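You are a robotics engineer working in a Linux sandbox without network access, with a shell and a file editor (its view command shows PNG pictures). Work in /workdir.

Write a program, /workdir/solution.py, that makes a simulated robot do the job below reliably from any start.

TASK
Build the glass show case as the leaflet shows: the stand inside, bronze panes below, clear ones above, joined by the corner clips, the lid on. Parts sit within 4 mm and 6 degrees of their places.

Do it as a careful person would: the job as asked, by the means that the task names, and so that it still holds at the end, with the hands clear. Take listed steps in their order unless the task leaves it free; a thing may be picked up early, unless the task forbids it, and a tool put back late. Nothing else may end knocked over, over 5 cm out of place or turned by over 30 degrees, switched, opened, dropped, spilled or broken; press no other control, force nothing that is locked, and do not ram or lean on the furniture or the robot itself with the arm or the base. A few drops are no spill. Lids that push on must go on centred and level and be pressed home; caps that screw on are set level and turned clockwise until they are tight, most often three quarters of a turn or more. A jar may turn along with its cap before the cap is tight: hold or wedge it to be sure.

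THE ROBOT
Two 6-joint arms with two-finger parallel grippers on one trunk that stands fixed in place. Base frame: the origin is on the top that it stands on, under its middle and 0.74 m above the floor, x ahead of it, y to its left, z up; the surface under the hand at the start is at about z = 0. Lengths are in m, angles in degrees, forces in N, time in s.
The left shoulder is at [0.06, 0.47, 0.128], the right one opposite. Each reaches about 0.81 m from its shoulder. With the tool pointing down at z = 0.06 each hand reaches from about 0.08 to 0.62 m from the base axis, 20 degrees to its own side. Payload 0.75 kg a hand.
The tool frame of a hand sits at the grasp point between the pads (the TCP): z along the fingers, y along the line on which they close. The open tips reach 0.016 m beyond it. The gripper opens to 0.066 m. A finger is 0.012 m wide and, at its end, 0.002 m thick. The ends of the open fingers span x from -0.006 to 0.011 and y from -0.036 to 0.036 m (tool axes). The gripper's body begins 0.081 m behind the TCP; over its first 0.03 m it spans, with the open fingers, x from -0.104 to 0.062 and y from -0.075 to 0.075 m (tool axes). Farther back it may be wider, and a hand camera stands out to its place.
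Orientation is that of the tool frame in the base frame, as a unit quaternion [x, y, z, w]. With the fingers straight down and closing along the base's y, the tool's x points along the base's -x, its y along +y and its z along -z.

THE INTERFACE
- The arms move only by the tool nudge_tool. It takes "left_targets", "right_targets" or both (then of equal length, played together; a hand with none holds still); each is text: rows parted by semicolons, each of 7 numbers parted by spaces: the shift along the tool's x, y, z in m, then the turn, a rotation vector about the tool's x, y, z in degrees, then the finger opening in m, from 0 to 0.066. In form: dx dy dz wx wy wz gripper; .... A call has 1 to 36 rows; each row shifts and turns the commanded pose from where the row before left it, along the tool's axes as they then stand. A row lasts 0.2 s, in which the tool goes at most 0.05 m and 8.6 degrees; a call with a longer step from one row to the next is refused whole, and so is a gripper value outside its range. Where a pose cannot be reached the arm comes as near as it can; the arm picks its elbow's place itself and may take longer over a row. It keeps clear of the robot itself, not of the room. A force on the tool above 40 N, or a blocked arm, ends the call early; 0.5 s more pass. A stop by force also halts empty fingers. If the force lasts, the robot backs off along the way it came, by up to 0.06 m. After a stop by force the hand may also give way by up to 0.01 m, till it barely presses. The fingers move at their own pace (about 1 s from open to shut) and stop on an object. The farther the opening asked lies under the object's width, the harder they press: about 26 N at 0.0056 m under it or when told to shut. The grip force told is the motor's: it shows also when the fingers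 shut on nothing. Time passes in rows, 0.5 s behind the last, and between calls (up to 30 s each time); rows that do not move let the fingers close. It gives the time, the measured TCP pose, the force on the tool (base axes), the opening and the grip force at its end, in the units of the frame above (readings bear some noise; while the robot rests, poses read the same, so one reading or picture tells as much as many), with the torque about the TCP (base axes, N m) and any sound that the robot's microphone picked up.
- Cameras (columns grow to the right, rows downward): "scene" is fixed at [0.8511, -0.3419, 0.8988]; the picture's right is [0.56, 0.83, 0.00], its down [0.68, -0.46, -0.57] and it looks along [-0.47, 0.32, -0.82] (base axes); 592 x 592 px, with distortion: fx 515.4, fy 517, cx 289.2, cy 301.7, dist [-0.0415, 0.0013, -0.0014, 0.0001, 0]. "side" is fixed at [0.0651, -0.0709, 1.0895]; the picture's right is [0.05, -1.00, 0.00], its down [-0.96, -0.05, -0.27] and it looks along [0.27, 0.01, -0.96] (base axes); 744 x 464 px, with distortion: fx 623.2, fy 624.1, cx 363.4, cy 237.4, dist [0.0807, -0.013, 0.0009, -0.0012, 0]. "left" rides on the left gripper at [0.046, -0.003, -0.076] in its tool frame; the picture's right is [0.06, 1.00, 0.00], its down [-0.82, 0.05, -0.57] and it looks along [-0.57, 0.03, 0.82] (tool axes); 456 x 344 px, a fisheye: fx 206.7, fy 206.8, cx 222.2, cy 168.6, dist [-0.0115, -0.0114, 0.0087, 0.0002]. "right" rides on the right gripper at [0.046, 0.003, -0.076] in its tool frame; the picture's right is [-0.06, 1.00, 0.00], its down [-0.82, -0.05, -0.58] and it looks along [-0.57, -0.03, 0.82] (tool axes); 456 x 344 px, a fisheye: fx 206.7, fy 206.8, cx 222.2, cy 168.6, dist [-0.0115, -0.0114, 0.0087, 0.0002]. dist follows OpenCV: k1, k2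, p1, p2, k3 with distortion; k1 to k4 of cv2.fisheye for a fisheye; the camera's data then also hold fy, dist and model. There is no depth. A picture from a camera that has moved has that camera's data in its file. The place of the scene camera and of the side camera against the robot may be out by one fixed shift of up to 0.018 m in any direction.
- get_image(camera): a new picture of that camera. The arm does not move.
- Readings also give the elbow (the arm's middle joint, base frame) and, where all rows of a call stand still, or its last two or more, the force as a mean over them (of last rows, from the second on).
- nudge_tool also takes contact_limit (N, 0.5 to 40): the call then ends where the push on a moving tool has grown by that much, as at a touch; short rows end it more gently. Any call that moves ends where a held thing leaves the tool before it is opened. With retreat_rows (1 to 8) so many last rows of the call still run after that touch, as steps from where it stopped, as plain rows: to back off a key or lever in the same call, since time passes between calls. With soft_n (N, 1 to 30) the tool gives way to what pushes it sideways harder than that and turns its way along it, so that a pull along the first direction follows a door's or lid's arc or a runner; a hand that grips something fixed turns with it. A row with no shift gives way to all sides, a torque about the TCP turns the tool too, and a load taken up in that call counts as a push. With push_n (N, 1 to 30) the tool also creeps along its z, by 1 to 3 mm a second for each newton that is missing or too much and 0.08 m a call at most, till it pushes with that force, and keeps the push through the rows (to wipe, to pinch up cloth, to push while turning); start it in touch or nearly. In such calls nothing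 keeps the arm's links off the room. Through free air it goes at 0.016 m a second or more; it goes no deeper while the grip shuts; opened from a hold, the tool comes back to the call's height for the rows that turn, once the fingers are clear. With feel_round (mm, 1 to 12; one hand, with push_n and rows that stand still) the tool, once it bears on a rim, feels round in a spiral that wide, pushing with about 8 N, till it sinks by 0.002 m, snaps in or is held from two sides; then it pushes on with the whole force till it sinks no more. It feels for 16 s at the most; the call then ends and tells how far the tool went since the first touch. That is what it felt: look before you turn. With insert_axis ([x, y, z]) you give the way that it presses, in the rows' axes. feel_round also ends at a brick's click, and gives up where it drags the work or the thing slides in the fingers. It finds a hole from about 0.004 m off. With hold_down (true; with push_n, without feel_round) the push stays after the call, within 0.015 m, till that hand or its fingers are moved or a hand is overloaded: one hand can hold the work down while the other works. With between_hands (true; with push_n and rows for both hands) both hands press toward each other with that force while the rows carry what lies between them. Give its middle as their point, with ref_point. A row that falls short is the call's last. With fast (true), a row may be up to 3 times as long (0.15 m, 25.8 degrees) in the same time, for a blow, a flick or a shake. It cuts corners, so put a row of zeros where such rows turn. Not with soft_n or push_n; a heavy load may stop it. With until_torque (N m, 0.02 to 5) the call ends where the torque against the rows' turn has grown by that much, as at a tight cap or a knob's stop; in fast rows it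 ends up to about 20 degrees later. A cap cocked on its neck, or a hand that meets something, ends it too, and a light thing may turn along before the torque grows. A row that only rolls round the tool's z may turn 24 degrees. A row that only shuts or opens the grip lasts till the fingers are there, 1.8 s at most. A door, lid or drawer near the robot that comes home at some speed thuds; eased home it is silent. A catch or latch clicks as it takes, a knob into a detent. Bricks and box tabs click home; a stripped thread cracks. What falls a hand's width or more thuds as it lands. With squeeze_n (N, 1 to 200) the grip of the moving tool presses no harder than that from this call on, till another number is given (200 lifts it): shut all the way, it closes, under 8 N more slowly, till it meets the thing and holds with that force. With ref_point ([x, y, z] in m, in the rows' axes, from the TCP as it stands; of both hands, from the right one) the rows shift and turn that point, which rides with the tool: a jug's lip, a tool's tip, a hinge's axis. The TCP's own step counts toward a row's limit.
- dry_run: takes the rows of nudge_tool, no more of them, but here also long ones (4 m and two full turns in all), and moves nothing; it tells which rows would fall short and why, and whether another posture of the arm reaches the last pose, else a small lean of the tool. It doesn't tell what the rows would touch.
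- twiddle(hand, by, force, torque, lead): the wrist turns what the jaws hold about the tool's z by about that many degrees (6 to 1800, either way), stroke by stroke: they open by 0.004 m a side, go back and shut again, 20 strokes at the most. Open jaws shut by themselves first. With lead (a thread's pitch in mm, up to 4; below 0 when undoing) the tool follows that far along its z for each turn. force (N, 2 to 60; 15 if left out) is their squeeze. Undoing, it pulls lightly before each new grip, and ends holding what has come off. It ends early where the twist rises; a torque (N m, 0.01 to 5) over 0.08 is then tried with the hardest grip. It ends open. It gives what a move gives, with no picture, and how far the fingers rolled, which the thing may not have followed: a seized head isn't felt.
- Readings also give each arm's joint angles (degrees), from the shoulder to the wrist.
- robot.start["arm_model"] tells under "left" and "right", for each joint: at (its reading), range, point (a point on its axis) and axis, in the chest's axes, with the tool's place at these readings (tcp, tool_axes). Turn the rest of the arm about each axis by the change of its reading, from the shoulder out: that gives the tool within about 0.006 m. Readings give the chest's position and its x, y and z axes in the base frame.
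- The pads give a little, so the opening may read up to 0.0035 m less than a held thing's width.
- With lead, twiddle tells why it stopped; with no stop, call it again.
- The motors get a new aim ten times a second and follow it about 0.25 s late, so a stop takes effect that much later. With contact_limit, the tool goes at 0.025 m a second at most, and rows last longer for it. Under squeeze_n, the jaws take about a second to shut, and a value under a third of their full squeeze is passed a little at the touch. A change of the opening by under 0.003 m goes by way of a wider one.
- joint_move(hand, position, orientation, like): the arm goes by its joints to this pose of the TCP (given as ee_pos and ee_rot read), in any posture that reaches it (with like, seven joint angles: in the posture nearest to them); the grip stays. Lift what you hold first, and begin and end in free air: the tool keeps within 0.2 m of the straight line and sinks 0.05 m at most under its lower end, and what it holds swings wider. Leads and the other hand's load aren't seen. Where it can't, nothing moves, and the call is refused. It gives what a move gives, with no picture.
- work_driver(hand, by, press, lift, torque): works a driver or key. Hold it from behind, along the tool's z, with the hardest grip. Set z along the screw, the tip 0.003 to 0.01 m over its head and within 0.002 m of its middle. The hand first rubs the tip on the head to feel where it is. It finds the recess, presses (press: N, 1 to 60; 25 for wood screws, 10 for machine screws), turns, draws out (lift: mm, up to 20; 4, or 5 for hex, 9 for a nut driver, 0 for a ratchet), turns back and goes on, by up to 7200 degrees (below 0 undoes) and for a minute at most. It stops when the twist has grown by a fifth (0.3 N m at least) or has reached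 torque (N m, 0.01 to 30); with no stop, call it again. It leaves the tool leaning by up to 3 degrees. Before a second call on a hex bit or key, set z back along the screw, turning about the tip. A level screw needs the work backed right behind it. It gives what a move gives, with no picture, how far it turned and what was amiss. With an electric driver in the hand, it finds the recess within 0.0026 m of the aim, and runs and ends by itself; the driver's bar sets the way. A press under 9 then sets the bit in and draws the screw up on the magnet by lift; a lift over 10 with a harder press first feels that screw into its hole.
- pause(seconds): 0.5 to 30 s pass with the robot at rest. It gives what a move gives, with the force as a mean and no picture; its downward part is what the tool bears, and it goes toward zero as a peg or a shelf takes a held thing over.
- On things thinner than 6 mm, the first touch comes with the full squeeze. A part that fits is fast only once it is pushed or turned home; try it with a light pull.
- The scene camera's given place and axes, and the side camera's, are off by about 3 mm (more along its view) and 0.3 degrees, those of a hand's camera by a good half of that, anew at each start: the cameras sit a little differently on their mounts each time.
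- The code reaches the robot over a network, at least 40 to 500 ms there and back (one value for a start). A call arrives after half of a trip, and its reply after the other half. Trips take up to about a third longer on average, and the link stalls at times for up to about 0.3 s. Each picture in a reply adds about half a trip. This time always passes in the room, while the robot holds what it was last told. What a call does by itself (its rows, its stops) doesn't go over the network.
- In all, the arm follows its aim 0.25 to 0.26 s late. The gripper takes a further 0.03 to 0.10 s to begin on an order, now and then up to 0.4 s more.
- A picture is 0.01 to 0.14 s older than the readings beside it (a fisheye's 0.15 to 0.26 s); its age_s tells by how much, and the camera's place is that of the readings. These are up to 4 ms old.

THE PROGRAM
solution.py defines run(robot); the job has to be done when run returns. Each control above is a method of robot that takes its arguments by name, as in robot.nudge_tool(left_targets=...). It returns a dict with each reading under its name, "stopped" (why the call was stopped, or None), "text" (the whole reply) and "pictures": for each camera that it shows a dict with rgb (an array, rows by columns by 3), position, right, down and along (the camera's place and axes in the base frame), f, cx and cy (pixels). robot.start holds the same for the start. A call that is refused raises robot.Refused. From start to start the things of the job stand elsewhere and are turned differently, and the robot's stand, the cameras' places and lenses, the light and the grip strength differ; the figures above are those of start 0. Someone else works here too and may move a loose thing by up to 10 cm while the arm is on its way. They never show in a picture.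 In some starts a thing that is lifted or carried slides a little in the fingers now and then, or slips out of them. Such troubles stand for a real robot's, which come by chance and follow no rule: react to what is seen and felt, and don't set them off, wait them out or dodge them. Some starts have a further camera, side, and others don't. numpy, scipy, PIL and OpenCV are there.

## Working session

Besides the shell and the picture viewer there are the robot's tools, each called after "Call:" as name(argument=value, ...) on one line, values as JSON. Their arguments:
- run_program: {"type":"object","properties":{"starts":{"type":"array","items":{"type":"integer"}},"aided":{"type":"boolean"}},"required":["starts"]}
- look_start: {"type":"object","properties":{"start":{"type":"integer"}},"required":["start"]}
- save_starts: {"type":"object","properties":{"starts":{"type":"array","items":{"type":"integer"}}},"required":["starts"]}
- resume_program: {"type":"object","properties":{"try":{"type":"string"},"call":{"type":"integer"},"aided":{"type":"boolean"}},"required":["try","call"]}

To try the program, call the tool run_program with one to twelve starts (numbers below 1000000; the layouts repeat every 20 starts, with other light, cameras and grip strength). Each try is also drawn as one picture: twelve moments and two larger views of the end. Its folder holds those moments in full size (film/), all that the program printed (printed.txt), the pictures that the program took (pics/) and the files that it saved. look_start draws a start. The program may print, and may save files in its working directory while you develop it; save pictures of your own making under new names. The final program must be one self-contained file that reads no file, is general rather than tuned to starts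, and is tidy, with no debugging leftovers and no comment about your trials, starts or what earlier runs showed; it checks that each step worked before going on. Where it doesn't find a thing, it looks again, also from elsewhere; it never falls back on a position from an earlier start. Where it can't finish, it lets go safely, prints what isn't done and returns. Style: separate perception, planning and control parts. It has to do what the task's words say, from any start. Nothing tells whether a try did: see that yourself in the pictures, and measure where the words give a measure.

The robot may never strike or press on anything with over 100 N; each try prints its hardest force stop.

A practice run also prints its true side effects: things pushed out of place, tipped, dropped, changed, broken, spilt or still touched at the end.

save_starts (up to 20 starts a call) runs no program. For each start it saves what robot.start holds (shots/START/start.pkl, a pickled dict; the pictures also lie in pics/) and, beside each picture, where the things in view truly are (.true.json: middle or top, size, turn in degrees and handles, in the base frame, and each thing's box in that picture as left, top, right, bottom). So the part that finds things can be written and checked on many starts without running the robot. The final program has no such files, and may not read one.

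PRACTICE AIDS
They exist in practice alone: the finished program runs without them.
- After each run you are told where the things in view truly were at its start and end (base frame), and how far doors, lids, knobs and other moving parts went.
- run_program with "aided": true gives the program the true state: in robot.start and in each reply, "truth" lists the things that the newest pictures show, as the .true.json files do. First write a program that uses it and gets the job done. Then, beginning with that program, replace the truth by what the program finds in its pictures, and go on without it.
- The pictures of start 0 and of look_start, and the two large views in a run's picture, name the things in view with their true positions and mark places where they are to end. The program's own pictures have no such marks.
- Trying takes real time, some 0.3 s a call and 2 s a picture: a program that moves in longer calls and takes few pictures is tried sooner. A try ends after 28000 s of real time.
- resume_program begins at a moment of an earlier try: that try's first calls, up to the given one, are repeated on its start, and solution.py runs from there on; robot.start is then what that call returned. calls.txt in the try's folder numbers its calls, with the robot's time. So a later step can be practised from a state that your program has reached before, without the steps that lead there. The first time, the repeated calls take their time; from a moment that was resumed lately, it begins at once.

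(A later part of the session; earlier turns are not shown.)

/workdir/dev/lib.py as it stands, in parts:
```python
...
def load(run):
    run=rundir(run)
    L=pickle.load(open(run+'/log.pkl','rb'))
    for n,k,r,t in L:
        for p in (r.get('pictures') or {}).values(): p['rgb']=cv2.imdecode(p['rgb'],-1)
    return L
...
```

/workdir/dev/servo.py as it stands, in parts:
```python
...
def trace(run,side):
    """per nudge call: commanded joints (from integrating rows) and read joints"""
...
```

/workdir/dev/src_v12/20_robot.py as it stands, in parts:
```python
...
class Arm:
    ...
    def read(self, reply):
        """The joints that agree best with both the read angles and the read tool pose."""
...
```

```bash
cd /workdir; cat src/70_control.py; cat dev/plan1.py dev/drops.py
```

```text
# ======================================================================================
# Control
# ======================================================================================

class Lag:
    """How far an arm's joints stay off their aims; it is learnt on the way.

    For each joint the terms are: a constant, sag under weight, friction, and friction that grows with weight.
    """

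    USUAL = np.radians([(0, 0, 0.15, 0), (-0.17, -0.2, 0.42, 0.13), (0, -0.13, 0.1, 0.08),
                        (0, -0.7, 0.11, 0), (0, -0.6, 0.13, 0), (0, -0.5, 0.13, 0)])
    SPREAD = np.radians([(0.03, 0, 0.05, 0), (0.15, 0.1, 0.2, 0.08), (0.15, 0.06, 0.15, 0.06),
                         (0.04, 0.3, 0.04, 0), (0.04, 0.3, 0.04, 0), (0.04, 0, 0.04, 0)])
    NOISE = np.radians([0.12, 0.16, 0.22, 0.2, 0.25, 0.2])

    def __init__(self, arm):
        self.arm, self.terms, self.covariance = arm, self.USUAL, self.SPREAD[..., None] ** 2 * np.eye(4)

    def factors(self, joints, heading):
        weight = self.arm.weight(joints)
        return np.stack(np.broadcast_arrays(1, weight, heading, heading * np.abs(weight)), 1)

    def aim_for(self, joints, heading=0):
        """What the motors must be told for the joints to stop at these angles when they come with this heading."""
        return joints + (self.factors(joints, heading) * self.terms).sum(1)

    def learn(self, aim, joints, heading, moved):
        factors = self.factors(joints, heading) * moved[:, None]
        leverage = np.einsum("jab,jb->ja", self.covariance, factors)
        gain = leverage / ((leverage * factors).sum(1) + self.NOISE ** 2)[:, None]
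        self.terms = self.terms + gain * np.clip(aim - self.aim_for(joints, heading), -1.2 * DEG, 1.2 * DEG)[:, None]
        self.covariance = self.covariance - gain[..., None] * leverage[:, None] + (0.12 * self.SPREAD[..., None]) ** 2 * np.eye(4)


class Hand:
    """One arm with its gripper: sends it along joint paths, making up for sag and friction."""

    WAIST, SHOULDER, ELBOW, ROLL = np.eye(6)[[0, 1, 2, 5]]

    def __init__(self, robot, side, base, hands):
        self.robot, self.side, self.hands = robot, side, hands
        self.arm = Arm(side, robot.start)
        self.model = Calibration(self.arm, base)
        self.part = self.hold = self.grip = None
        self.read(robot.start)
        self.aim, self.opening = self.joints, WIDE_OPEN
        self.heading, self.lag = np.zeros(6), Lag(self.arm)
        self.lens = View(robot.start["pictures"][side])
        self.lens.blockers = self.in_own_sight(WIDE_OPEN)

    def read(self, reply):
        self.joints, self.width = self.arm.read(reply), reply[self.side + "_width"]
        self.carry()

    def carry(self):
        if self.part is not None and self.part.holder is self:
            self.part.pose = self.tool() @ self.hold

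    def tool(self):
        return self.model.tool(self.joints)

    def expect_camera(self, noise):
        return self.model.expect(lambda x: self.model.camera(self.joints, x), noise)

    def outline(self, joints=None):
        links = self.model.links(self.joints if joints is None else joints)
        return union([outline(links, self.width), TURRET.at(links[0])])

    def in_own_sight(self, width):
        """The parts of the hand that its camera sees, in the camera's frame."""
        return union([fingers(round(width / MM)), RAIL]).at(inverse(self.model.seat()))

    def grasp(self, part, grip, pose):
        """Notes that a part, at about this pose, is in the hand; the pads let it only slide and turn between them."""
        pad, actual = grip.tool @ shift(*PAD), inverse(pose) @ self.tool() @ shift(*PAD)
        if part.shape.round_grip:
            pad = turn(EZ, np.arctan2(actual[1, 1], actual[0, 1]) - np.arctan2(pad[1, 1], pad[0, 1])) @ pad
        slip = motion_of(inverse(pad) @ actual) * (1, 0, 1, 0, 1, 0)
        self.part, self.grip, self.hold = part, grip, inverse(pad @ motion(slip) @ shift(*-PAD))
        part.holder, part.racked, part.fallen = self, False, False
        self.carry()

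    def right_way_up(self, goal):
        """Describes the held part by that twin of it whose z points up at a goal; gives the goal for this twin."""
        twin = max(self.part.shape.twins, key=lambda each: round((goal @ each)[2, 2], 1))
        self.hold, self.grip = self.hold @ twin, self.grip._replace(tool=inverse(twin) @ self.grip.tool)
        self.carry()
        return goal @ twin

    def feels(self, grip):
        """Whether the opening is that of fingers shut on a part with this grip."""
        return max(MM, grip.width - 4.5 * MM) < self.width < grip.width + 2.5 * MM

    def has_lost_part(self):
        return self.part is not None and self.part.holder is self and self.width < MM

    def off_centre(self):
        """How far the pads hold the part from the planned point."""
        return np.linalg.norm(apply(inverse(self.hold), PAD) - apply(self.grip.tool, PAD))

    def close_on(self, part, grip, error=np.eye(4)):
        """Shuts the fingers on a part; error is how this hand's reckoning differs from that of the part's pose."""
        opening, pose = self.opening, error @ part.pose
        self.set_opening(0, 2)
        if not self.feels(grip):
            self.set_opening(opening)
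            raise Trouble(f"the fingers missed the {part.shape.name}")
        self.grasp(part, grip, pose)

    def release(self, play):
        if self.part is not None and self.part.holder is self:
            self.part.holder = None
        self.part = None
        self.set_opening(max(self.opening, self.width + 2 * MM + play))

    def spread_of_part(self, slid=0):
        """The spread of the held part's pose; slid is how much more it may have slid and turned between the pads."""
        return spread_about(self.part.pose, self.tool() @ shift(*PAD), self.part.shape.in_hand + slid)

    def present_grip(self):
        return Grip(inverse(self.hold), self.grip.width)

    def take_reply(self, reply):
        for hand in self.hands:
            hand.read(reply)

    def synchronise(self):
        """Sets the commanded pose, which the rows build on, to a known one where the hand stands."""
        aim = self.lag.aim_for(self.joints)
        pose = self.arm.tool(aim)
        like = np.insert(np.degrees(aim * self.arm.signs), 2, 0)
        try:
            self.take_reply(self.robot.joint_move(hand=self.side, position=pose[:3, 3].tolist(), like=like.tolist(),
                                                  orientation=Rotation.from_matrix(pose[:3, :3]).as_quat().tolist()))
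        except self.robot.Refused:
            aim = self.joints
        self.aim, self.heading = aim, np.zeros(6)

    def send(self, aims):
        """Plays one row for each aim, or more where the step is too long."""
        aims = [each for before, aim in zip([self.aim] + aims, aims) for each in self.leg(before, aim, (0.048, 8.3 * DEG))]
        for first in range(0, len(aims), 36):
            poses = [self.arm.tool(aim) for aim in [self.aim] + aims[first:first + 36]]
            steps = [motion_of(inverse(one) @ other) / np.repeat([1, DEG], 3) for one, other in zip(poses, poses[1:])]
            rows = "; ".join(" ".join(f"{value:.7f}" for value in [*step, self.opening]) for step in steps)
            try:
                reply = self.robot.nudge_tool(**{self.side + "_targets": rows})
            except self.robot.Refused as refusal:
                self.synchronise()
                raise Trouble(f"the {self.side} arm refused a move: {refusal}") from refusal
            self.aim = aims[first:first + 36][-1]
            self.take_reply(reply)
            if reply["stopped"] or "out of reach" in reply["text"]:
                for hand in self.hands if reply["stopped"] else [self]:
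                    hand.synchronise()
                raise Trouble(f"the {self.side} arm: {reply['stopped'] or 'out of reach'}")
            for hand in self.hands:
                if hand.has_lost_part():
                    raise Trouble(f"the {hand.part.shape.name} slipped out of the {hand.side} hand")

    def play(self, path, free):
        """Goes through postures, one for each row; in free air it learns how far the joints fall short."""
        aims, run = [], np.zeros(6)
        for before, joints in zip([self.joints] + path, path):
            step = joints - before
            run = step + run * (run * step >= 0)
            self.heading = np.clip(self.heading + step / (0.06 * DEG), -1, 1)
            aims += [self.lag.aim_for(each, self.heading) for each in ((joints,) if aims else (before, joints))]
        self.send(aims + aims[-1:])
        if free:
            self.lag.learn(self.aim, self.joints, self.heading, np.abs(run) > 0.5 * DEG)

    def follow(self, waypoints):
        """Goes through joint waypoints in free air, easing in and out at each."""
        path = [self.joints]
        for waypoint in waypoints:
            path += self.leg(path[-1], waypoint)
        self.play(path[1:], True)

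    def leg(self, start, end, longest=(0.036, 7.5 * DEG)):
        """Rows between two postures, none with more than the longest shift and turn."""
        count = 1
        while True:
            shares = np.linspace(0, 1, count + 1)
            shares = shares - 0.6 * np.sin(2 * np.pi * shares) / (2 * np.pi) * min(1, 6 / count)
            path = [start + share * (end - start) for share in shares]
            poses = [self.arm.tool(joints) for joints in path]
            steps = np.array([offset(one, other) for one, other in zip(poses, poses[1:])])
            excess = (np.linalg.norm(steps.reshape(-1, 2, 3), axis=2) / longest).max()
            if excess <= 1:
                return path[1:]
            count = max(count + 1, int(count * excess))

    def glide(self, tools, pace=4 * MM, free=False):
        """Goes in straight lines through tool poses."""
        path = []
        for before, tool in zip([self.tool()] + tools, tools):
            step = offset(before, tool)
            count = int(max(np.linalg.norm(step[:3]), 0.1 * np.linalg.norm(step[3:])) / pace) + 1
            path += [self.model.solve(nudged(before, step * share / count)) for share in range(1, count + 1)]
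        if any(joints is None for joints in path):
            raise Trouble(f"the {self.side} arm cannot reach that far")
        self.play(path, free)

    def reach(self, tools, tolerance, pace=6 * MM):
        """Glides through tool poses in free air, and once or twice more to the last while the pads are not there."""
        self.glide(tools, pace, True)
        if np.linalg.norm(self.misses(tools[-1], PAD)) > tolerance + 9 * MM:
            raise Trouble(f"something is in the way of the {self.side} hand")
        for _ in range(2):
            if np.linalg.norm(self.misses(tools[-1], PAD)) > tolerance:
                self.glide(tools[-1:], pace, True)

    def lower(self, tool):
        """Sinks to a tool pose stage by stage, but no farther once something bears the hand up."""
        heights = np.array([22, 15, 10, 5, 0]) * MM
        for height in heights[heights < self.tool()[2, 3] - tool[2, 3] - 4 * MM]:
            before = self.tool()[2, 3]
            self.glide([raised(tool, height)], 3 * MM)
            if self.tool()[2, 3] > max(tool[2, 3] + height + 5 * MM, before - 4 * MM):
                return

    def misses(self, tool, points, joints=None):
        """How far points of the tool frame are from where they would be at a tool pose."""
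        return apply(tool, points) - apply(self.model.tool(self.joints if joints is None else joints), points)

    def nearest(self, tool, points):
        """The joints that bring points of the tool frame nearest to their goals while the elbow stays as it is."""
        joints, moving = self.joints.copy(), self.ELBOW == 0
        weights = 1 / (np.array([0.15, 0.15, 0.6]) * MM * np.sqrt(len(points)))
        for _ in range(3):
            jacobian = np.kron(np.eye(2), self.model.base()[:3, :3]) @ self.arm.jacobian(joints)[:, moving]
            rows = weights[:, None] * swing(points @ tool[:3, :3].T) @ jacobian
            wanted = np.r_[(self.misses(tool, points, joints) * weights).ravel(), offset(self.model.tool(joints), tool)[3:] / DEG]
            joints[moving] += np.linalg.lstsq(np.r_[rows.reshape(-1, 5), jacobian[3:] / DEG], wanted, rcond=None)[0]
        return joints

    def astray(self, tool, points):
        """How far sideways of their goals a stroke of the shoulder alone would take the points."""
        goal = self.nearest(tool, points)
        stroked = self.joints + self.SHOULDER * (goal - self.joints)
        return np.linalg.norm(self.misses(self.model.tool(goal), points, stroked)[:, :2], axis=1).max()

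    def line_up(self, tool, points, tolerance):
        """Sets the wrist and waist so that a stroke of the shoulder alone takes the points to their goals.

        Shoulder and elbow have much friction and rest meanwhile. The wrist takes no small steps, so it gets a jolt.
        """
        trim, light = np.zeros(6), 1 - self.SHOULDER - self.ELBOW
        for attempt in range(4):
            if self.astray(tool, points) < tolerance * (1 + 0.2 * attempt):
                return
            step = light * (self.nearest(tool, points) - self.joints)
            self.heading = self.ROLL + self.WAIST * np.clip(self.heading + step / (0.03 * DEG), -1, 1)
            goal = self.joints + step
            aim = self.lag.aim_for(goal, self.heading * (1 - 0.5 * self.WAIST)) + trim
            self.send(self.leg(self.aim, aim - 5 * DEG * self.ROLL) + [aim] * 3)
            trim = 0.5 * trim + 0.4 * light * np.clip(goal - self.joints, -0.4 * DEG, 0.4 * DEG)

    def stroke(self, height, point):
        """Lowers a point of the tool frame to a height with the shoulder alone."""
        now, lower = (apply(self.model.tool(self.joints + step * self.SHOULDER), point)[2] for step in (0, DEG))
        angle = (height - now) / (lower - now) * DEG
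        taken_up = self.aim + self.SHOULDER * (self.lag.aim_for(self.joints, 1) - self.aim)
        self.send([taken_up + share * angle * self.SHOULDER for share in (0, 0.3, 0.6, 0.85, 1, 1)])
        self.heading = np.where(self.SHOULDER, 1, self.heading)

    def set_opening(self, opening, rows=1):
        self.opening = float(np.clip(opening, 0, WIDE_OPEN))
        self.send([self.aim] * rows)


PLAN = [('bronze pane', (0, 1, 2, 3), 'clip')] * 2 + [('clear pane', (0, 1), 'lid')]
DROP = dict(n=0, seen=set())
def _arm_drop(s, hand, place):
    if 'rng' not in DROP:
        DROP['rng'] = np.random.default_rng(int(abs(np.asarray(ROBOT.start['pictures']['scene']['rgb'], float).sum())) % 100000)
        DROP['kind'] = PLAN[int(DROP['rng'].integers(len(PLAN)))]; say('DROPPLAN', DROP['kind'], loud=True)
    name, which, stop = DROP['kind']; p = hand.part
    k = len([q for q in s.world.built() if q.shape is p.shape])
    if p.shape.name == name and k in which and k not in DROP['seen']:
        DROP['seen'].add(k); hand.drop_row = int(DROP['rng'].integers(3, 13))
wrap(Builder, 'approach', _arm_drop)
_send = Hand.send
def _dsend(self, aims):
    row = getattr(self, 'drop_row', None)
    if row is None: return _send(self, aims)
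    self.drop_row = None; row = min(row, len(aims) - 3); aims = aims[:row + 4]
    aims = [each for before, aim in zip([self.aim] + aims, aims) for each in self.leg(before, aim, (0.048, 8.3 * DEG))]
    poses = [self.arm.tool(aim) for aim in [self.aim] + aims]
    steps = [motion_of(inverse(one) @ other) / np.repeat([1, DEG], 3) for one, other in zip(poses, poses[1:])]
    rows = "; ".join(" ".join(f"{value:.7f}" for value in [*step, 0 if k < row else self.width + .008]) for k, step in enumerate(steps))
    r = self.robot.nudge_tool(**{self.side + "_targets": rows}); self.aim = aims[-1]; self.take_reply(r)
    if r['stopped']: self.synchronise()
    say('DROPPED', self.part.shape.name, 'row', row, loud=True)
    self.set_opening(0, 2)
    raise Trouble('forced drop did not register')
Hand.send = _dsend
def _stop(s, shape):
    if 'kind' in DROP and shape.name == DROP['kind'][2]: raise Hopeless('dev stop')
wrap(Builder, 'advance', _stop)
def _truepane(p):
    pl = np.array([t for l in ROBOT.log for t in (l[2].get('truth') or []) if t['name'] == 'case plinth'][0]['centre']) * (1, 1, 0)
    T = [t for l in ROBOT.log[-12:] for t in (l[2].get('truth') or []) if t['name'] == p.shape.name][::-1]; c = apply(p.pose, p.shape.middle)
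    t = min(T, key=lambda t: np.linalg.norm(np.array(t['centre']) - pl - c))
    return 'at %s tilt %.0f err %s truetilt %s' % (r1(c / MM), np.degrees(np.arcsin(abs(p.pose[2, 1]))), r1((c - np.array(t['centre']) + pl) / MM), t.get('tilt'))
wrap(PaneSearch, 'best', lambda s, spot: snap('panesearch', s.sight, s.views, s.shape, spot), lambda s, r, spot: say('PANESEARCH', len(s.views), *(('none',) if r[0] is None else ('%.2f' % r[1], _truepane(r[0]))), loud=True))
wrap(Builder, 'salvage', lambda s, p: snap('salvage', s, p), lambda s, r, p: say('SALVAGED' if r else 'NO SALVAGE', loud=True))
wrap(Builder, 'scoop_up', lambda s, p, w, run: say('SCOOP', w.hand.side, 'cost %.1f' % w.cost, 'pad', r1(apply(w.edge @ w.scoop.tool, PAD) / MM), 'slant %.0f' % (w.scoop.opening / MM - 18), 'grip', r1(apply(w.scoop.grip.tool, PAD) / MM), loud=True))
wrap(Builder, 'slide_along', lambda s, d: say('DRAG', d.hand.side, r1(offset(d.start, d.end)[:2] / MM), loud=True))
```

```bash
cd /workdir; cat dev/t35_0.txt dev/t35_1.txt | awk '{print $2}' | sort | uniq -c; grep -v none dev/t35_*.txt; cat dev/t35.py dev/ps.py; grep -n "class Pane" -A70 src/40_shapes.py
```

```text
      3 TRUE
     19 none
dev/t35_1.txt:503_152 TRUE 0.61 err 1 near 235 t 16 [-14. 138.  41.]
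dev/t35_1.txt:505_082 TRUE 0.67 err 1 near 103 t 7 [-75.  56.  46.]
dev/t35_1.txt:507_394 TRUE 0.60 err 1 near 73 t 8 [ -21. -213.   31.]
exec(open('/workdir/dev/ps.py').read())
names=[os.path.basename(f)[:-4] for f in sorted(glob.glob('dev/ps/*.pkl'))][int(sys.argv[1])::int(sys.argv[2])]
for name in names:
    sight,views,shape,spot,missing=ps_load(name);t=time.time()
    p,m=PaneSearch(sight,views,shape).best(spot);near=min([np.linalg.norm(c[:2]-spot) for c,_ in missing]+[1])
    if p is None: print(name[:7],'none near %.0f t %.0f'%(near/MM,time.time()-t),flush=True);continue
    c=apply(p.pose,shape.middle);err=min([np.linalg.norm(c-q) for q,_ in missing]+[1])
    print(name[:7],'TRUE' if err<.007 else 'GHOST','%.2f err %.0f near %.0f t %.0f'%(m,err/MM,near/MM,time.time()-t),(c/MM).round(),flush=True)
    if err<.007: pickle.dump(freeze((sight,p)),open('dev/ps/%s.found'%name[:7],'wb'))
exec(open('/workdir/dev/lib.py').read());ROBOT=None
def ps_load(name):
    f=sorted(glob.glob('/workdir/dev/ps/%s*.pkl'%name))[0]
    b,pics,missing,r=pickle.load(open(f,'rb'))
    sight,views,shape,spot=thaw(b)
    for v,p in zip(views,pics):
        w=View(dict(p,rgb=cv2.imdecode(p['rgb'],-1)),v.gains);v.rgb,v.smooth=w.rgb,w.smooth
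    return sight,views,shape,spot,missing
def outline_pts(pose,n=12):
    e=BRONZE.edges[:4]*(1,0,1);return apply(pose,(e[:,:1]+np.linspace(0,1,n)[:,None]*np.diff(e,axis=1)).reshape(-1,3))
171:class Pane(Shape):
172-    """Its origin is the middle of its lower edge, its y its normal."""
173-
174-    opaque = False
175-    body = solid = box((-54.5, 54.5), (-2.25, 2.25), (0, 109))
176-    edges = apply(shift(0, 0, 54.5 * MM) @ turn(EX, np.pi / 2), np.r_[square(54.5, 2.25), square(54.5, -2.25)])
177-    middle = 54.5 * MM * EZ
178-    twins = QUARTERS[::2]
179-    grips = turned_grips(grips_at((0, 0, 92), EY, -EZ, (0, 15, 30), 5) + grips_at((5, 0, 95), EY, -EZ, (42,), 5)
180-                         + grips_at((22, 0, 94), EY, -EZ, (30, 42, 52), 5) + grips_at((36, 0, 93), EY, -EZ, (52, 61, 70), 5), twins)
181-    keys = np.array([(-54.5, 0, 0), (54.5, 0, 0)]) * MM
182-    binds = np.array([0.3, 1, 1])
183-    in_hand = mm_deg(2, 0.4, 2, 0.45, 3, 0.5)
184-    in_rack = mm_deg(1.2, 0.7, 0.3, 1.4, 0.15, 0.4)
185-    sliding, longest_slide = mm_deg(5, 0, 5, 0, 2, 0), 18
186-    usual_support, swell = 0.55, 0.8
187-    play, off_centre = 16 * MM, 8.5 * MM
188-
189-    def __init__(self, name, rim_contrast, quarters, level, depth, slack):
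190-        self.name, self.rim_contrast, self.depth, self.slack = name, rim_contrast, depth * MM, slack
191-        self.places = [QUARTERS[k] @ shift(0, WALL_LINE, level * MM) for k in quarters]
192-
193-    def marks(self, eye):
194-        return eye.outline(eye.lines(self.edges, contrast=self.rim_contrast, weights=0.5), self.body)
195-
196-    def apart(self, pose, other):
197-        return np.linalg.norm(self.body.at(pose).points[:, None] - self.body.at(other).points, axis=2).min(1).max()
198-
199-    def scoops(self):
200-        """Ways to take a fallen pane by its edge. One finger passes under it; the hand may come at a slant from the +y side."""
201-        for along, depth, gap, slant in corners((-36, -18, 0, 18, 36), (15, 10), (6, 2.5), (0, 15, 30, 40)):
202-            opening, slanted = 18 + slant, about(np.array([0, -2.25, 109]) * MM, turn(EX, -slant * DEG))
203-            cost = (along / 50) ** 2 + 8 / depth + 2 / gap + (slant / 40) ** 2
204-            for grip in grips_at((along, 0, 109 - depth), EY, -EZ, (-40, -20, 0, 20, 40), 5):
205-                tool = slanted @ shift(0, (opening / 2 - 2.25 - gap) * MM, 0) @ grip.tool
206-                yield Scoop(cost + grip.tool[0, 2] ** 2, grip, tool, opening * MM, unit(tool[:3, 2] - EZ))
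207-
208-    def entry(self, attempt):
209-        """It goes in with one corner first, slides up to the end of the gap, and then comes level."""
210-        side, across = (-1) ** attempt, (0, 0, 1.5, -1.5)[attempt % 4] * MM
211-
212-        def slanted(angle, beyond, sunk):
213-            corner = shift(side * beyond * MM, across, self.depth - sunk * MM)
214-            return corner @ about(side * self.keys[1], turn(EY, side * angle * DEG))
215-
216-        return Entry(slanted(4, -3, 0), 5 * MM, [slanted(4, 2.5, 5), slanted(0, 1.5, 8)])
217-
218-
219:class PaneEdgeOn:
220-    """A pane as the hand that holds it sees it: a strip, whose ends tell most about how it lies."""
221-
222-    ENDS = np.array([[(x, y, z) for y in (-1.6, 1.6)] for x, z in corners((-54.5, 54.5), (0, 109))]) * MM
223-
224-    def __init__(self, pane):
225-        self.pane = pane
226-
227-    def marks(self, eye):
228-        return self.pane.marks(eye) + eye.outline(eye.lines(self.ENDS, weights=7), self.pane.body)
229-
230-
231-class Clip(Shape):
232-    """Its origin is the middle of its post; its slotted arms run along x and y."""
233-
234-    name = "clip"
235-    CUE = cue(WHITE, 1, -0.2, 0.25)
236-    SWAP = frame(np.array([[0.0, 1, 0], [1, 0, 0], [0, 0, -1]]))
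237-    WALL = [(5.7, 15.5), (4.7, 15.5), (2.8, 11), (2.8, -11), (4.7, -15.5), (5.7, -15.5)]
238-    arm = union([hull([(x, side * y, z) for x in (5, 23.6) for y, z in wall]) for wall in [WALL] for side in (1, -1)]
239-                + [box((5, 23.6), (-3, 3), (-1.5, 1.5))])
240-    solid = union([box((-5.7, 5.7), (-5.7, 5.7), (-15.5, 15.5)), arm, arm.at(SWAP)])
241-    body = union([box((-5.7, 23.6), (-5.7, 5.7), (-15.5, 15.5)), box((-5.7, 5.7), (-5.7, 23.6), (-15.5, 15.5))])
242-    twins = [np.eye(4), SWAP]
243-    places = [quarter @ shift(-WALL_LINE, -WALL_LINE, 138 * MM) for quarter in QUARTERS]
244-    rests = [resting(body, np.eye(4)), resting(body, turn(EX, np.pi / 2)), resting(body, turn(EX, -np.pi / 2)),
245-             resting(body, turn(EX, np.pi / 2) @ turn(EZ, -135 * DEG))]
246-    turns = (360, 360, 360, 360)
247-    tints, darkest = [GREY], 0.27
248-    grips = turned_grips(grips_at((17.5, 0, 5), EY, -EZ, (0, 15, 30, 45, 60), 11.4)
249-                         + grips_at((17.5, 0, -5), EY, EZ, (0, -15, -30, -45, -60), 11.4)
250-                         + grips_at((17.5, 0, 0), EY, -EX, (0,), 11.4)
251-                         + grips_at((9, 0, 4), EX, -EZ, (36, 45, 54, 63), 29.3)
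252-                         + grips_at((9, 0, -4), EX, EZ, (-36, -45, -54, -63), 29.3)
253-                         + grips_at((7.4, 7.4, 7), unit(EX - EY), -EZ, (38, 45, 54, 63), 41.4)
254-                         + grips_at((-1.8, -1.8, 0), EZ, unit(EX + EY), (0, 22, 45), 31), twins)
255-    keys = np.array([(16, 0, -15.5), (0, 16, -15.5)]) * MM
256-    slack = mm_deg(1.5, 1.5, 0.4, 1, 1, 1)
257-    play, off_centre = 16 * MM, 4.5 * MM
258-
259-    def __init__(self):
260-        walls = np.array([[(y * side, z) for y, z in self.WALL] for side in (1, -1)])
261-        ends = np.concatenate([np.full((2, 6, 1), 23.6), walls], 2)
262-        lines = [np.stack([ends, np.roll(ends, 1, 1)], 2), np.stack([ends, ends - (17.9, 0, 0)], 2),
263-                 [[(x, -5.7, z), (x, 5.7, z)] for x, z in corners((-5.7, 5.7), (-15.5, 15.5))],
264-                 [[(23.6, -2.8, z), (23.6, 2.8, z)] for z in (-1.5, 1.5)]]
265-        lines = np.concatenate([np.reshape(group, (-1, 2, 3)) for group in lines]) * MM
266-        upright = np.array([[(x, x, -15.5), (x, x, 15.5)] for x in (-5.7, 5.7)]) * MM
267-        self.edges = np.r_[lines, apply(self.SWAP, lines), upright]
268-
269-    def marks(self, eye):
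270-        return eye.outline(eye.lines(self.edges, contrast=self.CUE), self.solid, creases=0.6)
271-
272-    def entry(self, attempt):
273-        """It starts a little outside its place, so that the post clears the panes' ends; later attempts scan around that."""
274-        outside = np.array([(1, 1), (1.9, 0.3), (1, 1), (0.3, 1.9), (2.1, 2.1), (-0.2, -0.2)])[attempt % 6] * MM
275-        return Entry(shift(*-outside, self.depth), 7.5 * MM, [])
276-
277-
278-class Lid(Shape):
279-    """Its origin is the middle of its skirt's lower edge."""
280-
281-    name = "lid"
282-    round_grip = True
283-    knob = Lathed([(12, 28), (12, 42.5)])
284-    plate = union([box((-76, 76), (-76, 76), (8.3, 18)), box((-70.5, 70.5), (-70.5, 70.5), (0, 8.3))])
285-    body = solid = union([plate, cylinder(12, 18, 43)])
286-    twins = QUARTERS
287-    places = [shift(0, 0, 240 * MM)]
288-    rests = [np.eye(4)]
289-    turns = (90,)
```

```bash
cd /workdir; ls -d tries/027* 2>/dev/null | head -20; ls; cat dev/logger.py | head -90
```

```text
dev
pics
runs
shots
solution.py
src
start0
v
def _pack(r):
    r = dict(r)
    if r.get('pictures'):
        r['pictures'] = {c: dict(p, rgb=cv2.imencode('.png', np.asarray(p['rgb']))[1]) for c, p in r['pictures'].items()}
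    return r
class Logged:
    def __init__(s, robot):
        s._r = robot; s.start = robot.start; s.Refused = robot.Refused; s.log = [('start', {}, _pack(robot.start), 0)]; s.truth = robot.start.get('truth') or []
        s.snaps = []; s.lines = []; s.t0 = time.time()
    def __getattr__(s, name):
        def call(**kw):
            t = time.time(); r = getattr(s._r, name)(**kw); s.log.append((name, kw, _pack(r), time.time() - t))
            if r.get('truth'): s.truth = r['truth']
            return r
        return call
    def save(s):
        pickle.dump(s.log, open('log.pkl', 'wb')); pickle.dump(s.snaps, open('snaps.pkl', 'wb')); open('trace.txt', 'w').write('\n'.join(s.lines) + '\n')
def say(*a, loud=False):
    line = '%d ' % (len(ROBOT.log) - 1) + ' '.join(str(x) for x in a); ROBOT.lines.append(line)
    if loud: print(line)
def snap(tag, *o): ROBOT.snaps.append((tag, len(ROBOT.log) - 1, freeze(o)))
def r1(v): return ' '.join('%.1f' % x for x in np.ravel(v))
def _looked(s, v, hand):
    v.index = len(ROBOT.log) - 1
    if not v.located: say('  unlocated', hand.side)
def _found(s, r, hand, v, noise):
    v.located = r
    if r and noise[0] > 2 * MM: say('  RELOCATED', hand.side, loud=True)
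wrap(Sight, 'find_camera', None, _found)
def _measured(s, r, views, guesses, *a):
    for p, f in r.items():
        ref = guesses[p][0]
        say('   meas', p.shape.name, 'sup %.2f n %d' % (f.support, f.count), 'd', r1(motion_of(inverse(ref) @ f.pose) / U6))
def _surveyed(s, seat, hand, place):
    p = hand.part
    say('  survey keys', ' | '.join(r1(k) for k in (apply(inverse(seat) @ p.pose, p.shape.keys) - p.shape.keys) / MM), 'rot', r1(motion_of(inverse(seat) @ p.pose)[3:] / DEG), 'seat', r1(offset(place, seat) / U6), 'w %.1f' % (hand.width / MM))
def _fetch(s, part, hand, grip):
    tool = part.pose @ grip.tool
    say('FETCH', part.shape.name, hand.side, 'from', r1(part.pose[:3, 3] / MM), 'rest', part.rest() if part.shape.rests else '-', 'lean %.0f' % np.degrees(np.arccos(-tool[2, 2].clip(-1, 1))), 't %.0f' % (time.time() - ROBOT.t0))
def _deliver(s, part, t):
    say('DELIVER', t.hand.side, 'to', r1(t.goal[:3, 3] / MM), 'final' if t.final else 'regrip', 'cost %.1f' % t.cost, 'lean %.0f' % np.degrees(np.arccos(-(t.goal @ t.grip.tool)[2, 2].clip(-1, 1))))
def _held(s, r, hand, *a):
    say('   hold', r1(motion_of(shift(*-PAD) @ hand.hold @ hand.grip.tool @ shift(*PAD)) / U6))
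wrap(Builder, 'deliver', _deliver)
wrap(Builder, 'measure_held', None, _held)
wrap(Search, 'judge', None, lambda s, r, *a: say('   judged', s.shape.name, '%.2f' % r[0], r1(r[1][:3, 3] / MM)))
wrap(Builder, 'check', None, lambda s, r, p: say('CHECKED', p.shape.name, r1(offset(p.place, p.pose) / U6)))
wrap(Builder, 'explore', None, lambda s, r: say('EXPLORED', ' | '.join(p.shape.name + ' ' + r1(p.pose[:3, 3] / MM) for p in s.world.parts[8:])))
wrap(Sight, 'look', lambda s, *a: snap('look', s, *a), _looked)
wrap(Sight, 'measure', lambda s, *a: snap('measure', s, *a), _measured)
wrap(Builder, 'survey', None, _surveyed)
wrap(Builder, 'fetch', _fetch)
for _n in ('advance', 'insert', 'let_go', 'pass_over', 'true_up', 'recover', 'search', 'finish'): wrap(Builder, _n, (lambda n: lambda s, *a: (snap(n, s, *a), say(n) if n != 'advance' else 0))(_n))
def _lined(s, r, tool, pts, tol):
    g = s.nearest(tool, pts); st = np.where(np.arange(6) == 1, g, s.joints)
    say('   lined', ' | '.join(r1(m) for m in s.misses(tool, pts, st)[:2] / MM), 'rot', r1(offset(s.model.tool(st), tool)[3:] / DEG))
wrap(Hand, 'line_up', None, _lined)
wrap(Hand, 'play', None, lambda s, r, path, free: say('   moved', s.side[0], len(path), 'off', r1(offset(s.model.tool(path[-1]), s.tool()) / U6), '' if free else 'contact'))
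wrap(Hand, 'stroke', None, lambda s, r, h, p: say('   stroked, above aim by %.1f' % ((apply(s.tool(), p)[2] - h) / MM), 'at', r1(apply(s.tool(), p) / MM)))
wrap(Builder, 'enter', lambda s, *a: snap('enter', s, *a), lambda s, r, *a: say('  ENTERED' if r else '  FAILED'))
wrap(Builder, 'watch', None, lambda s, r, h, pose, *a: say('  watcher at', r1((s.other(h).model.camera(s.other(h).joints)[:3, 3] - pose[:3, 3]) / MM)))
_ti = Trouble.__init__
def _tinit(s, *a):
    _ti(s, *a)
    if 'ROBOT' in globals(): say('TROUBLE', *a)
Trouble.__init__ = _tinit
_run = run
def run(robot):
    global ROBOT
    ROBOT = r = Logged(robot); t = time.time()
    try: _run(r)
    except Exception: traceback.print_exc(file=sys.stdout, limit=-4)
    finally:
        r.save(); print('calls', len(r.log) - 1, 'real %.0f in calls %.0f' % (time.time() - t, sum(l[3] for l in r.log)))
_sop = slide_of_pane
def slide_of_pane(view, hand):
    r = _sop(view, hand); say("  slide", r / MM, loud=r > 0); return r
```

```bash
cd /workdir; ls runs | tail -14; cat > dev/t36.py <<'E'
import pickle,glob,re,sys
for d in sorted(glob.glob('runs/027*')):
    try: log=pickle.load(open(d+'/log.pkl','rb'))
    except Exception as e: print(d,e); continue
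    L=open(d+'/trace.txt').read().split('\n')
    for i,l in enumerate(L):
        if ' SCOOP ' in l:
            k=int(l.split()[0]); side=l.split()[2]
            ws=[]
            for name,kw,r,_ in log[k+1:k+14]:
                if name=='nudge_tool' and side+'_targets' in kw:
                    rows=kw[side+'_targets'].split(';')
                    if float(rows[-1].split()[-1])==0: ws.append('%.1f'%(r[side+'_width']*1000))
            nxt=[x for x in L[i+1:i+60] if 'TROUBLE' in x or 'SALVAGED' in x][:1]
            print(d[5:],l[l.index('slant'):][:9],ws[:4],nxt)
    del log
E
python3 dev/t36.py
```

```text
026_start494
026_start497
027_start503
027_start505
027_start507
027_start509
027_start511
027_start513
027_start514
027_start515
027_start516
027_start518
027_start519
027_start524
027_start503 slant 15  [] ['72 TROUBLE the bronze pane is not where it was']
027_start503 slant 0 g ['0.0'] ['92 TROUBLE the fingers missed the bronze pane']
027_start503 slant 0 g ['0.2'] ['115 TROUBLE the fingers missed the bronze pane']
027_start503 slant 40  ['16.9', '4.4', '4.4'] ['161 SALVAGED']
027_start503 slant 0 g ['4.5', '4.2', '4.2', '4.2'] ['246 SALVAGED']
027_start503 slant 15  ['0.0'] ['342 TROUBLE the fingers missed the bronze pane']
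027_start503 slant 0 g ['0.0'] ['377 TROUBLE the fingers missed the bronze pane']
027_start503 slant 0 g ['0.1'] ['425 TROUBLE the fingers missed the bronze pane']
027_start503 slant 0 g ['0.0'] ['447 TROUBLE the fingers missed the bronze pane']
027_start503 slant 15  [] ['462 TROUBLE the bronze pane is not where it was']
027_start503 slant 0 g ['0.0'] ['484 TROUBLE the fingers missed the bronze pane']
027_start503 slant 0 g ['0.0'] ['552 TROUBLE the fingers missed the bronze pane']
027_start503 slant 0 g ['4.2', '4.2', '0.0'] ['573 SALVAGED']
027_start503 slant 40  ['13.8', '4.3', '4.3'] ['598 SALVAGED']
027_start505 slant 0 g ['0.0'] ['103 TROUBLE the fingers missed the bronze pane']
027_start507 slant 30  [] ['409 TROUBLE the clear pane is not where it was']
027_start507 slant 15  [] ['460 TROUBLE the clear pane is not where it was']
027_start507 slant 0 g ['0.1'] ['498 TROUBLE the fingers missed the clear pane']
027_start507 slant 15  [] ['537 TROUBLE the clear pane is not where it was']
027_start507 slant 0 g ['0.1'] ['606 TROUBLE the fingers missed the clear pane']
027_start509 slant 0 g [] ['360 TROUBLE the clear pane is not where it was']
027_start509 slant 40  ['0.2'] ['381 TROUBLE the fingers missed the clear pane']
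027_start509 slant 40  ['13.1', '4.8', '4.8', '4.8'] ['418 SALVAGED']
027_start509 slant 30  ['9.7', '4.4', '4.4', '4.4'] ['474 SALVAGED']
027_start511 slant 0 g ['0.0'] ['81 TROUBLE the fingers missed the bronze pane']
027_start511 slant 15  ['0.0'] ['115 TROUBLE the fingers missed the bronze pane']
027_start511 slant 0 g ['0.2'] ['137 TROUBLE the fingers missed the bronze pane']
027_start511 slant 0 g ['0.0'] ['157 TROUBLE the fingers missed the bronze pane']
027_start511 slant 0 g ['0.2'] ['191 TROUBLE the fingers missed the bronze pane']
027_start511 slant 0 g ['0.3'] ['267 TROUBLE the fingers missed the bronze pane']
027_start511 slant 0 g ['0.0'] ['287 TROUBLE the fingers missed the bronze pane']
027_start511 slant 0 g ['0.0'] ['310 TROUBLE the fingers missed the bronze pane']
027_start511 slant 30  ['0.0'] ['332 TROUBLE the fingers missed the bronze pane']
027_start511 slant 0 g ['0.0'] ['353 TROUBLE the fingers missed the bronze pane']
027_start511 slant 15  [] ['380 TROUBLE the bronze pane is not where it was']
027_start511 slant 15  ['0.0'] ['402 TROUBLE the fingers missed the bronze pane']
027_start511 slant 0 g ['0.0'] ['424 TROUBLE the fingers missed the bronze pane']
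027_start511 slant 0 g ['0.0'] ['506 TROUBLE the fingers missed the bronze pane']
027_start511 slant 0 g ['0.0'] ['529 TROUBLE the fingers missed the bronze pane']
027_start511 slant 0 g ['0.0'] ['551 TROUBLE the fingers missed the bronze pane']
027_start511 slant 15  ['0.2'] ['572 TROUBLE the fingers missed the bronze pane']
027_start511 slant 0 g ['0.0'] ['594 TROUBLE the fingers missed the bronze pane']
027_start511 slant 0 g ['0.0'] ['616 TROUBLE the fingers missed the bronze pane']
027_start511 slant 0 g ['0.1'] ['637 TROUBLE the fingers missed the bronze pane']
027_start513 slant 0 g ['0.2'] ['159 TROUBLE the fingers missed the bronze pane']
027_start513 slant 40  ['16.1', '4.4', '0.2'] ['180 SALVAGED']
027_start513 slant 30  ['9.4', '4.2', '4.2'] ['203 SALVAGED']
027_start514 slant 0 g ['0.0'] ['106 TROUBLE the fingers missed the bronze pane']
027_start514 slant 0 g ['0.0'] ['126 TROUBLE the fingers missed the bronze pane']
027_start514 slant 15  [] ['141 TROUBLE the bronze pane is not where it was']
027_start514 slant 40  ['15.9', '4.1', '4.1', '4.1'] ['161 SALVAGED']
027_start514 slant 0 g [] ['229 TROUBLE the bronze pane is not where it was']
027_start514 slant 15  ['0.3'] ['250 TROUBLE the fingers missed the bronze pane']
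027_start514 slant 0 g ['9.4', '8.9', '8.9'] ['325 SALVAGED']
027_start515 slant 0 g [] ['76 TROUBLE the bronze pane is not where it was']
027_start515 slant 15  ['4.3', '4.3', '4.3', '4.3'] ['96 SALVAGED']
027_start515 slant 30  ['9.6', '4.6', '4.6', '4.6'] ['255 SALVAGED']
027_start516 slant 40  ['12.4', '4.5', '4.5', '4.5'] ['82 SALVAGED']
027_start516 slant 15  ['6.1', '4.4', '4.4', '4.4'] ['137 SALVAGED']
027_start516 slant 15  [] ['191 TROUBLE the bronze pane is not where it was']
027_start516 slant 15  ['0.0'] ['212 TROUBLE the fingers missed the bronze pane']
027_start516 slant 40  ['16.3', '4.1', '4.1', '4.1'] ['247 SALVAGED']
027_start516 slant 0 g ['0.0'] ['322 TROUBLE the fingers missed the bronze pane']
027_start516 slant 0 g ['0.2'] ['356 TROUBLE the fingers missed the bronze pane']
027_start516 slant 0 g ['0.0'] ['394 TROUBLE the fingers missed the bronze pane']
027_start516 slant 40  ['11.9', '4.5', '4.5'] ['415 SALVAGED']
027_start518 slant 30  ['9.5', '4.4', '4.4', '4.4'] ['127 SALVAGED']
027_start519 slant 30  ['11.3', '4.4', '4.4', '4.4'] ['79 SALVAGED']
027_start519 slant 15  ['5.8', '4.4', '4.2', '4.2'] ['138 SALVAGED']
027_start519 slant 30  ['10.0', '4.2', '4.2', '4.2'] ['196 SALVAGED']
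027_start519 slant 40  ['11.7', '4.4', '0.0'] ['250 SALVAGED']
027_start519 slant 30  [] ['269 TROUBLE the bronze pane is not where it was']
027_start519 slant 15  ['5.2', '4.4', '4.4', '4.4'] ['302 SALVAGED']
027_start524 slant 15  ['6.8', '4.7', '4.7', '4.7'] ['80 SALVAGED']
027_start524 slant 30  ['9.1', '4.6', '4.6', '4.6'] ['132 SALVAGED']
027_start524 slant 40  [] ['240 TROUBLE the bronze pane is not where it was']
027_start524 slant 0 g ['0.0'] ['260 TROUBLE the fingers missed the bronze pane']
027_start524 slant 15  ['6.2', '4.6', '4.6'] ['282 SALVAGED']
```

```bash
cd /workdir; cp -r src dev/src_v13a; cat dev/ed.py; grep -n "def resting" -A8 src/*.py; grep -n "BOARD_TOP =\|TABLE\b.*=\|RIM =\|NORMALS =" src/*.py; cat dev/t35_0.txt dev/t35_1.txt | awk '{print $2}' | sort | uniq -c
```

```text
def sub(f,a,b,n=1):
    import glob
    f=glob.glob('/workdir/src/%s*'%f)[0] if f.isdigit() else f
    s=open(f).read(); assert a in s,(f,a); open(f,'w').write(s.replace(a,b) if n==0 else s.replace(a,b,n))
def between(f,a,b,new):
    import glob
    f=glob.glob('/workdir/src/%s*'%f)[0] if f.isdigit() else f
    s=open(f).read();i=s.index(a);j=len(s) if b is None else s.index(b,i);open(f,'w').write(s[:i]+new+s[j:])
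src/40_shapes.py:30:def resting(body, pose):
src/40_shapes.py-31-    """The pose lowered until the body stands on z = 0, centred over the origin."""
src/40_shapes.py-32-    points = apply(pose, body.points)
src/40_shapes.py-33-    return shift(*-(points.max(0) + points.min(0))[:2] / 2, -points[:, 2].min()) @ pose
src/40_shapes.py-34-
src/40_shapes.py-35-
src/40_shapes.py-36-class Bench:
src/40_shapes.py-37-    """What stays put: the table and what is around it, the board with the plinth and the racks, and the leaflet."""
src/40_shapes.py-38-
--
src/65_choices.py:135:    def resting_poses(self, spot):
src/65_choices.py-136-        """Poses in which the part could be left at a spot, each with the index of its rest."""
src/65_choices.py-137-        return [(index, shift(*spot) @ turn(EZ, yaw * DEG) @ rest)
src/65_choices.py-138-                for index, (rest, turns) in enumerate(zip(self.shape.rests, self.shape.turns)) for yaw in range(0, turns, 20)]
src/65_choices.py-139-
src/65_choices.py-140-    def regrip(self, place):
src/65_choices.py-141-        """A way to set the part down so that it can then be built in, or at least lies more nearly right."""
src/65_choices.py-142-        holds, best = self.holds(), NO_WAY
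src/65_choices.py-143-        now = len(self.shape.rests) - 1 if self.part.holder else self.part.rest()
src/40_shapes.py:6:NORMALS = np.array([quarter[:3, 0] for quarter in QUARTERS])
src/40_shapes.py:50:    TABLE = np.array([0.385, 0.595])
src/40_shapes.py:51:    RIM = np.array([(195, -420, 15), (195, 420, 15), (-135, 420, 15), (-135, -420, 15)]) * MM
      3 GHOST
     13 TRUE
     25 none
```

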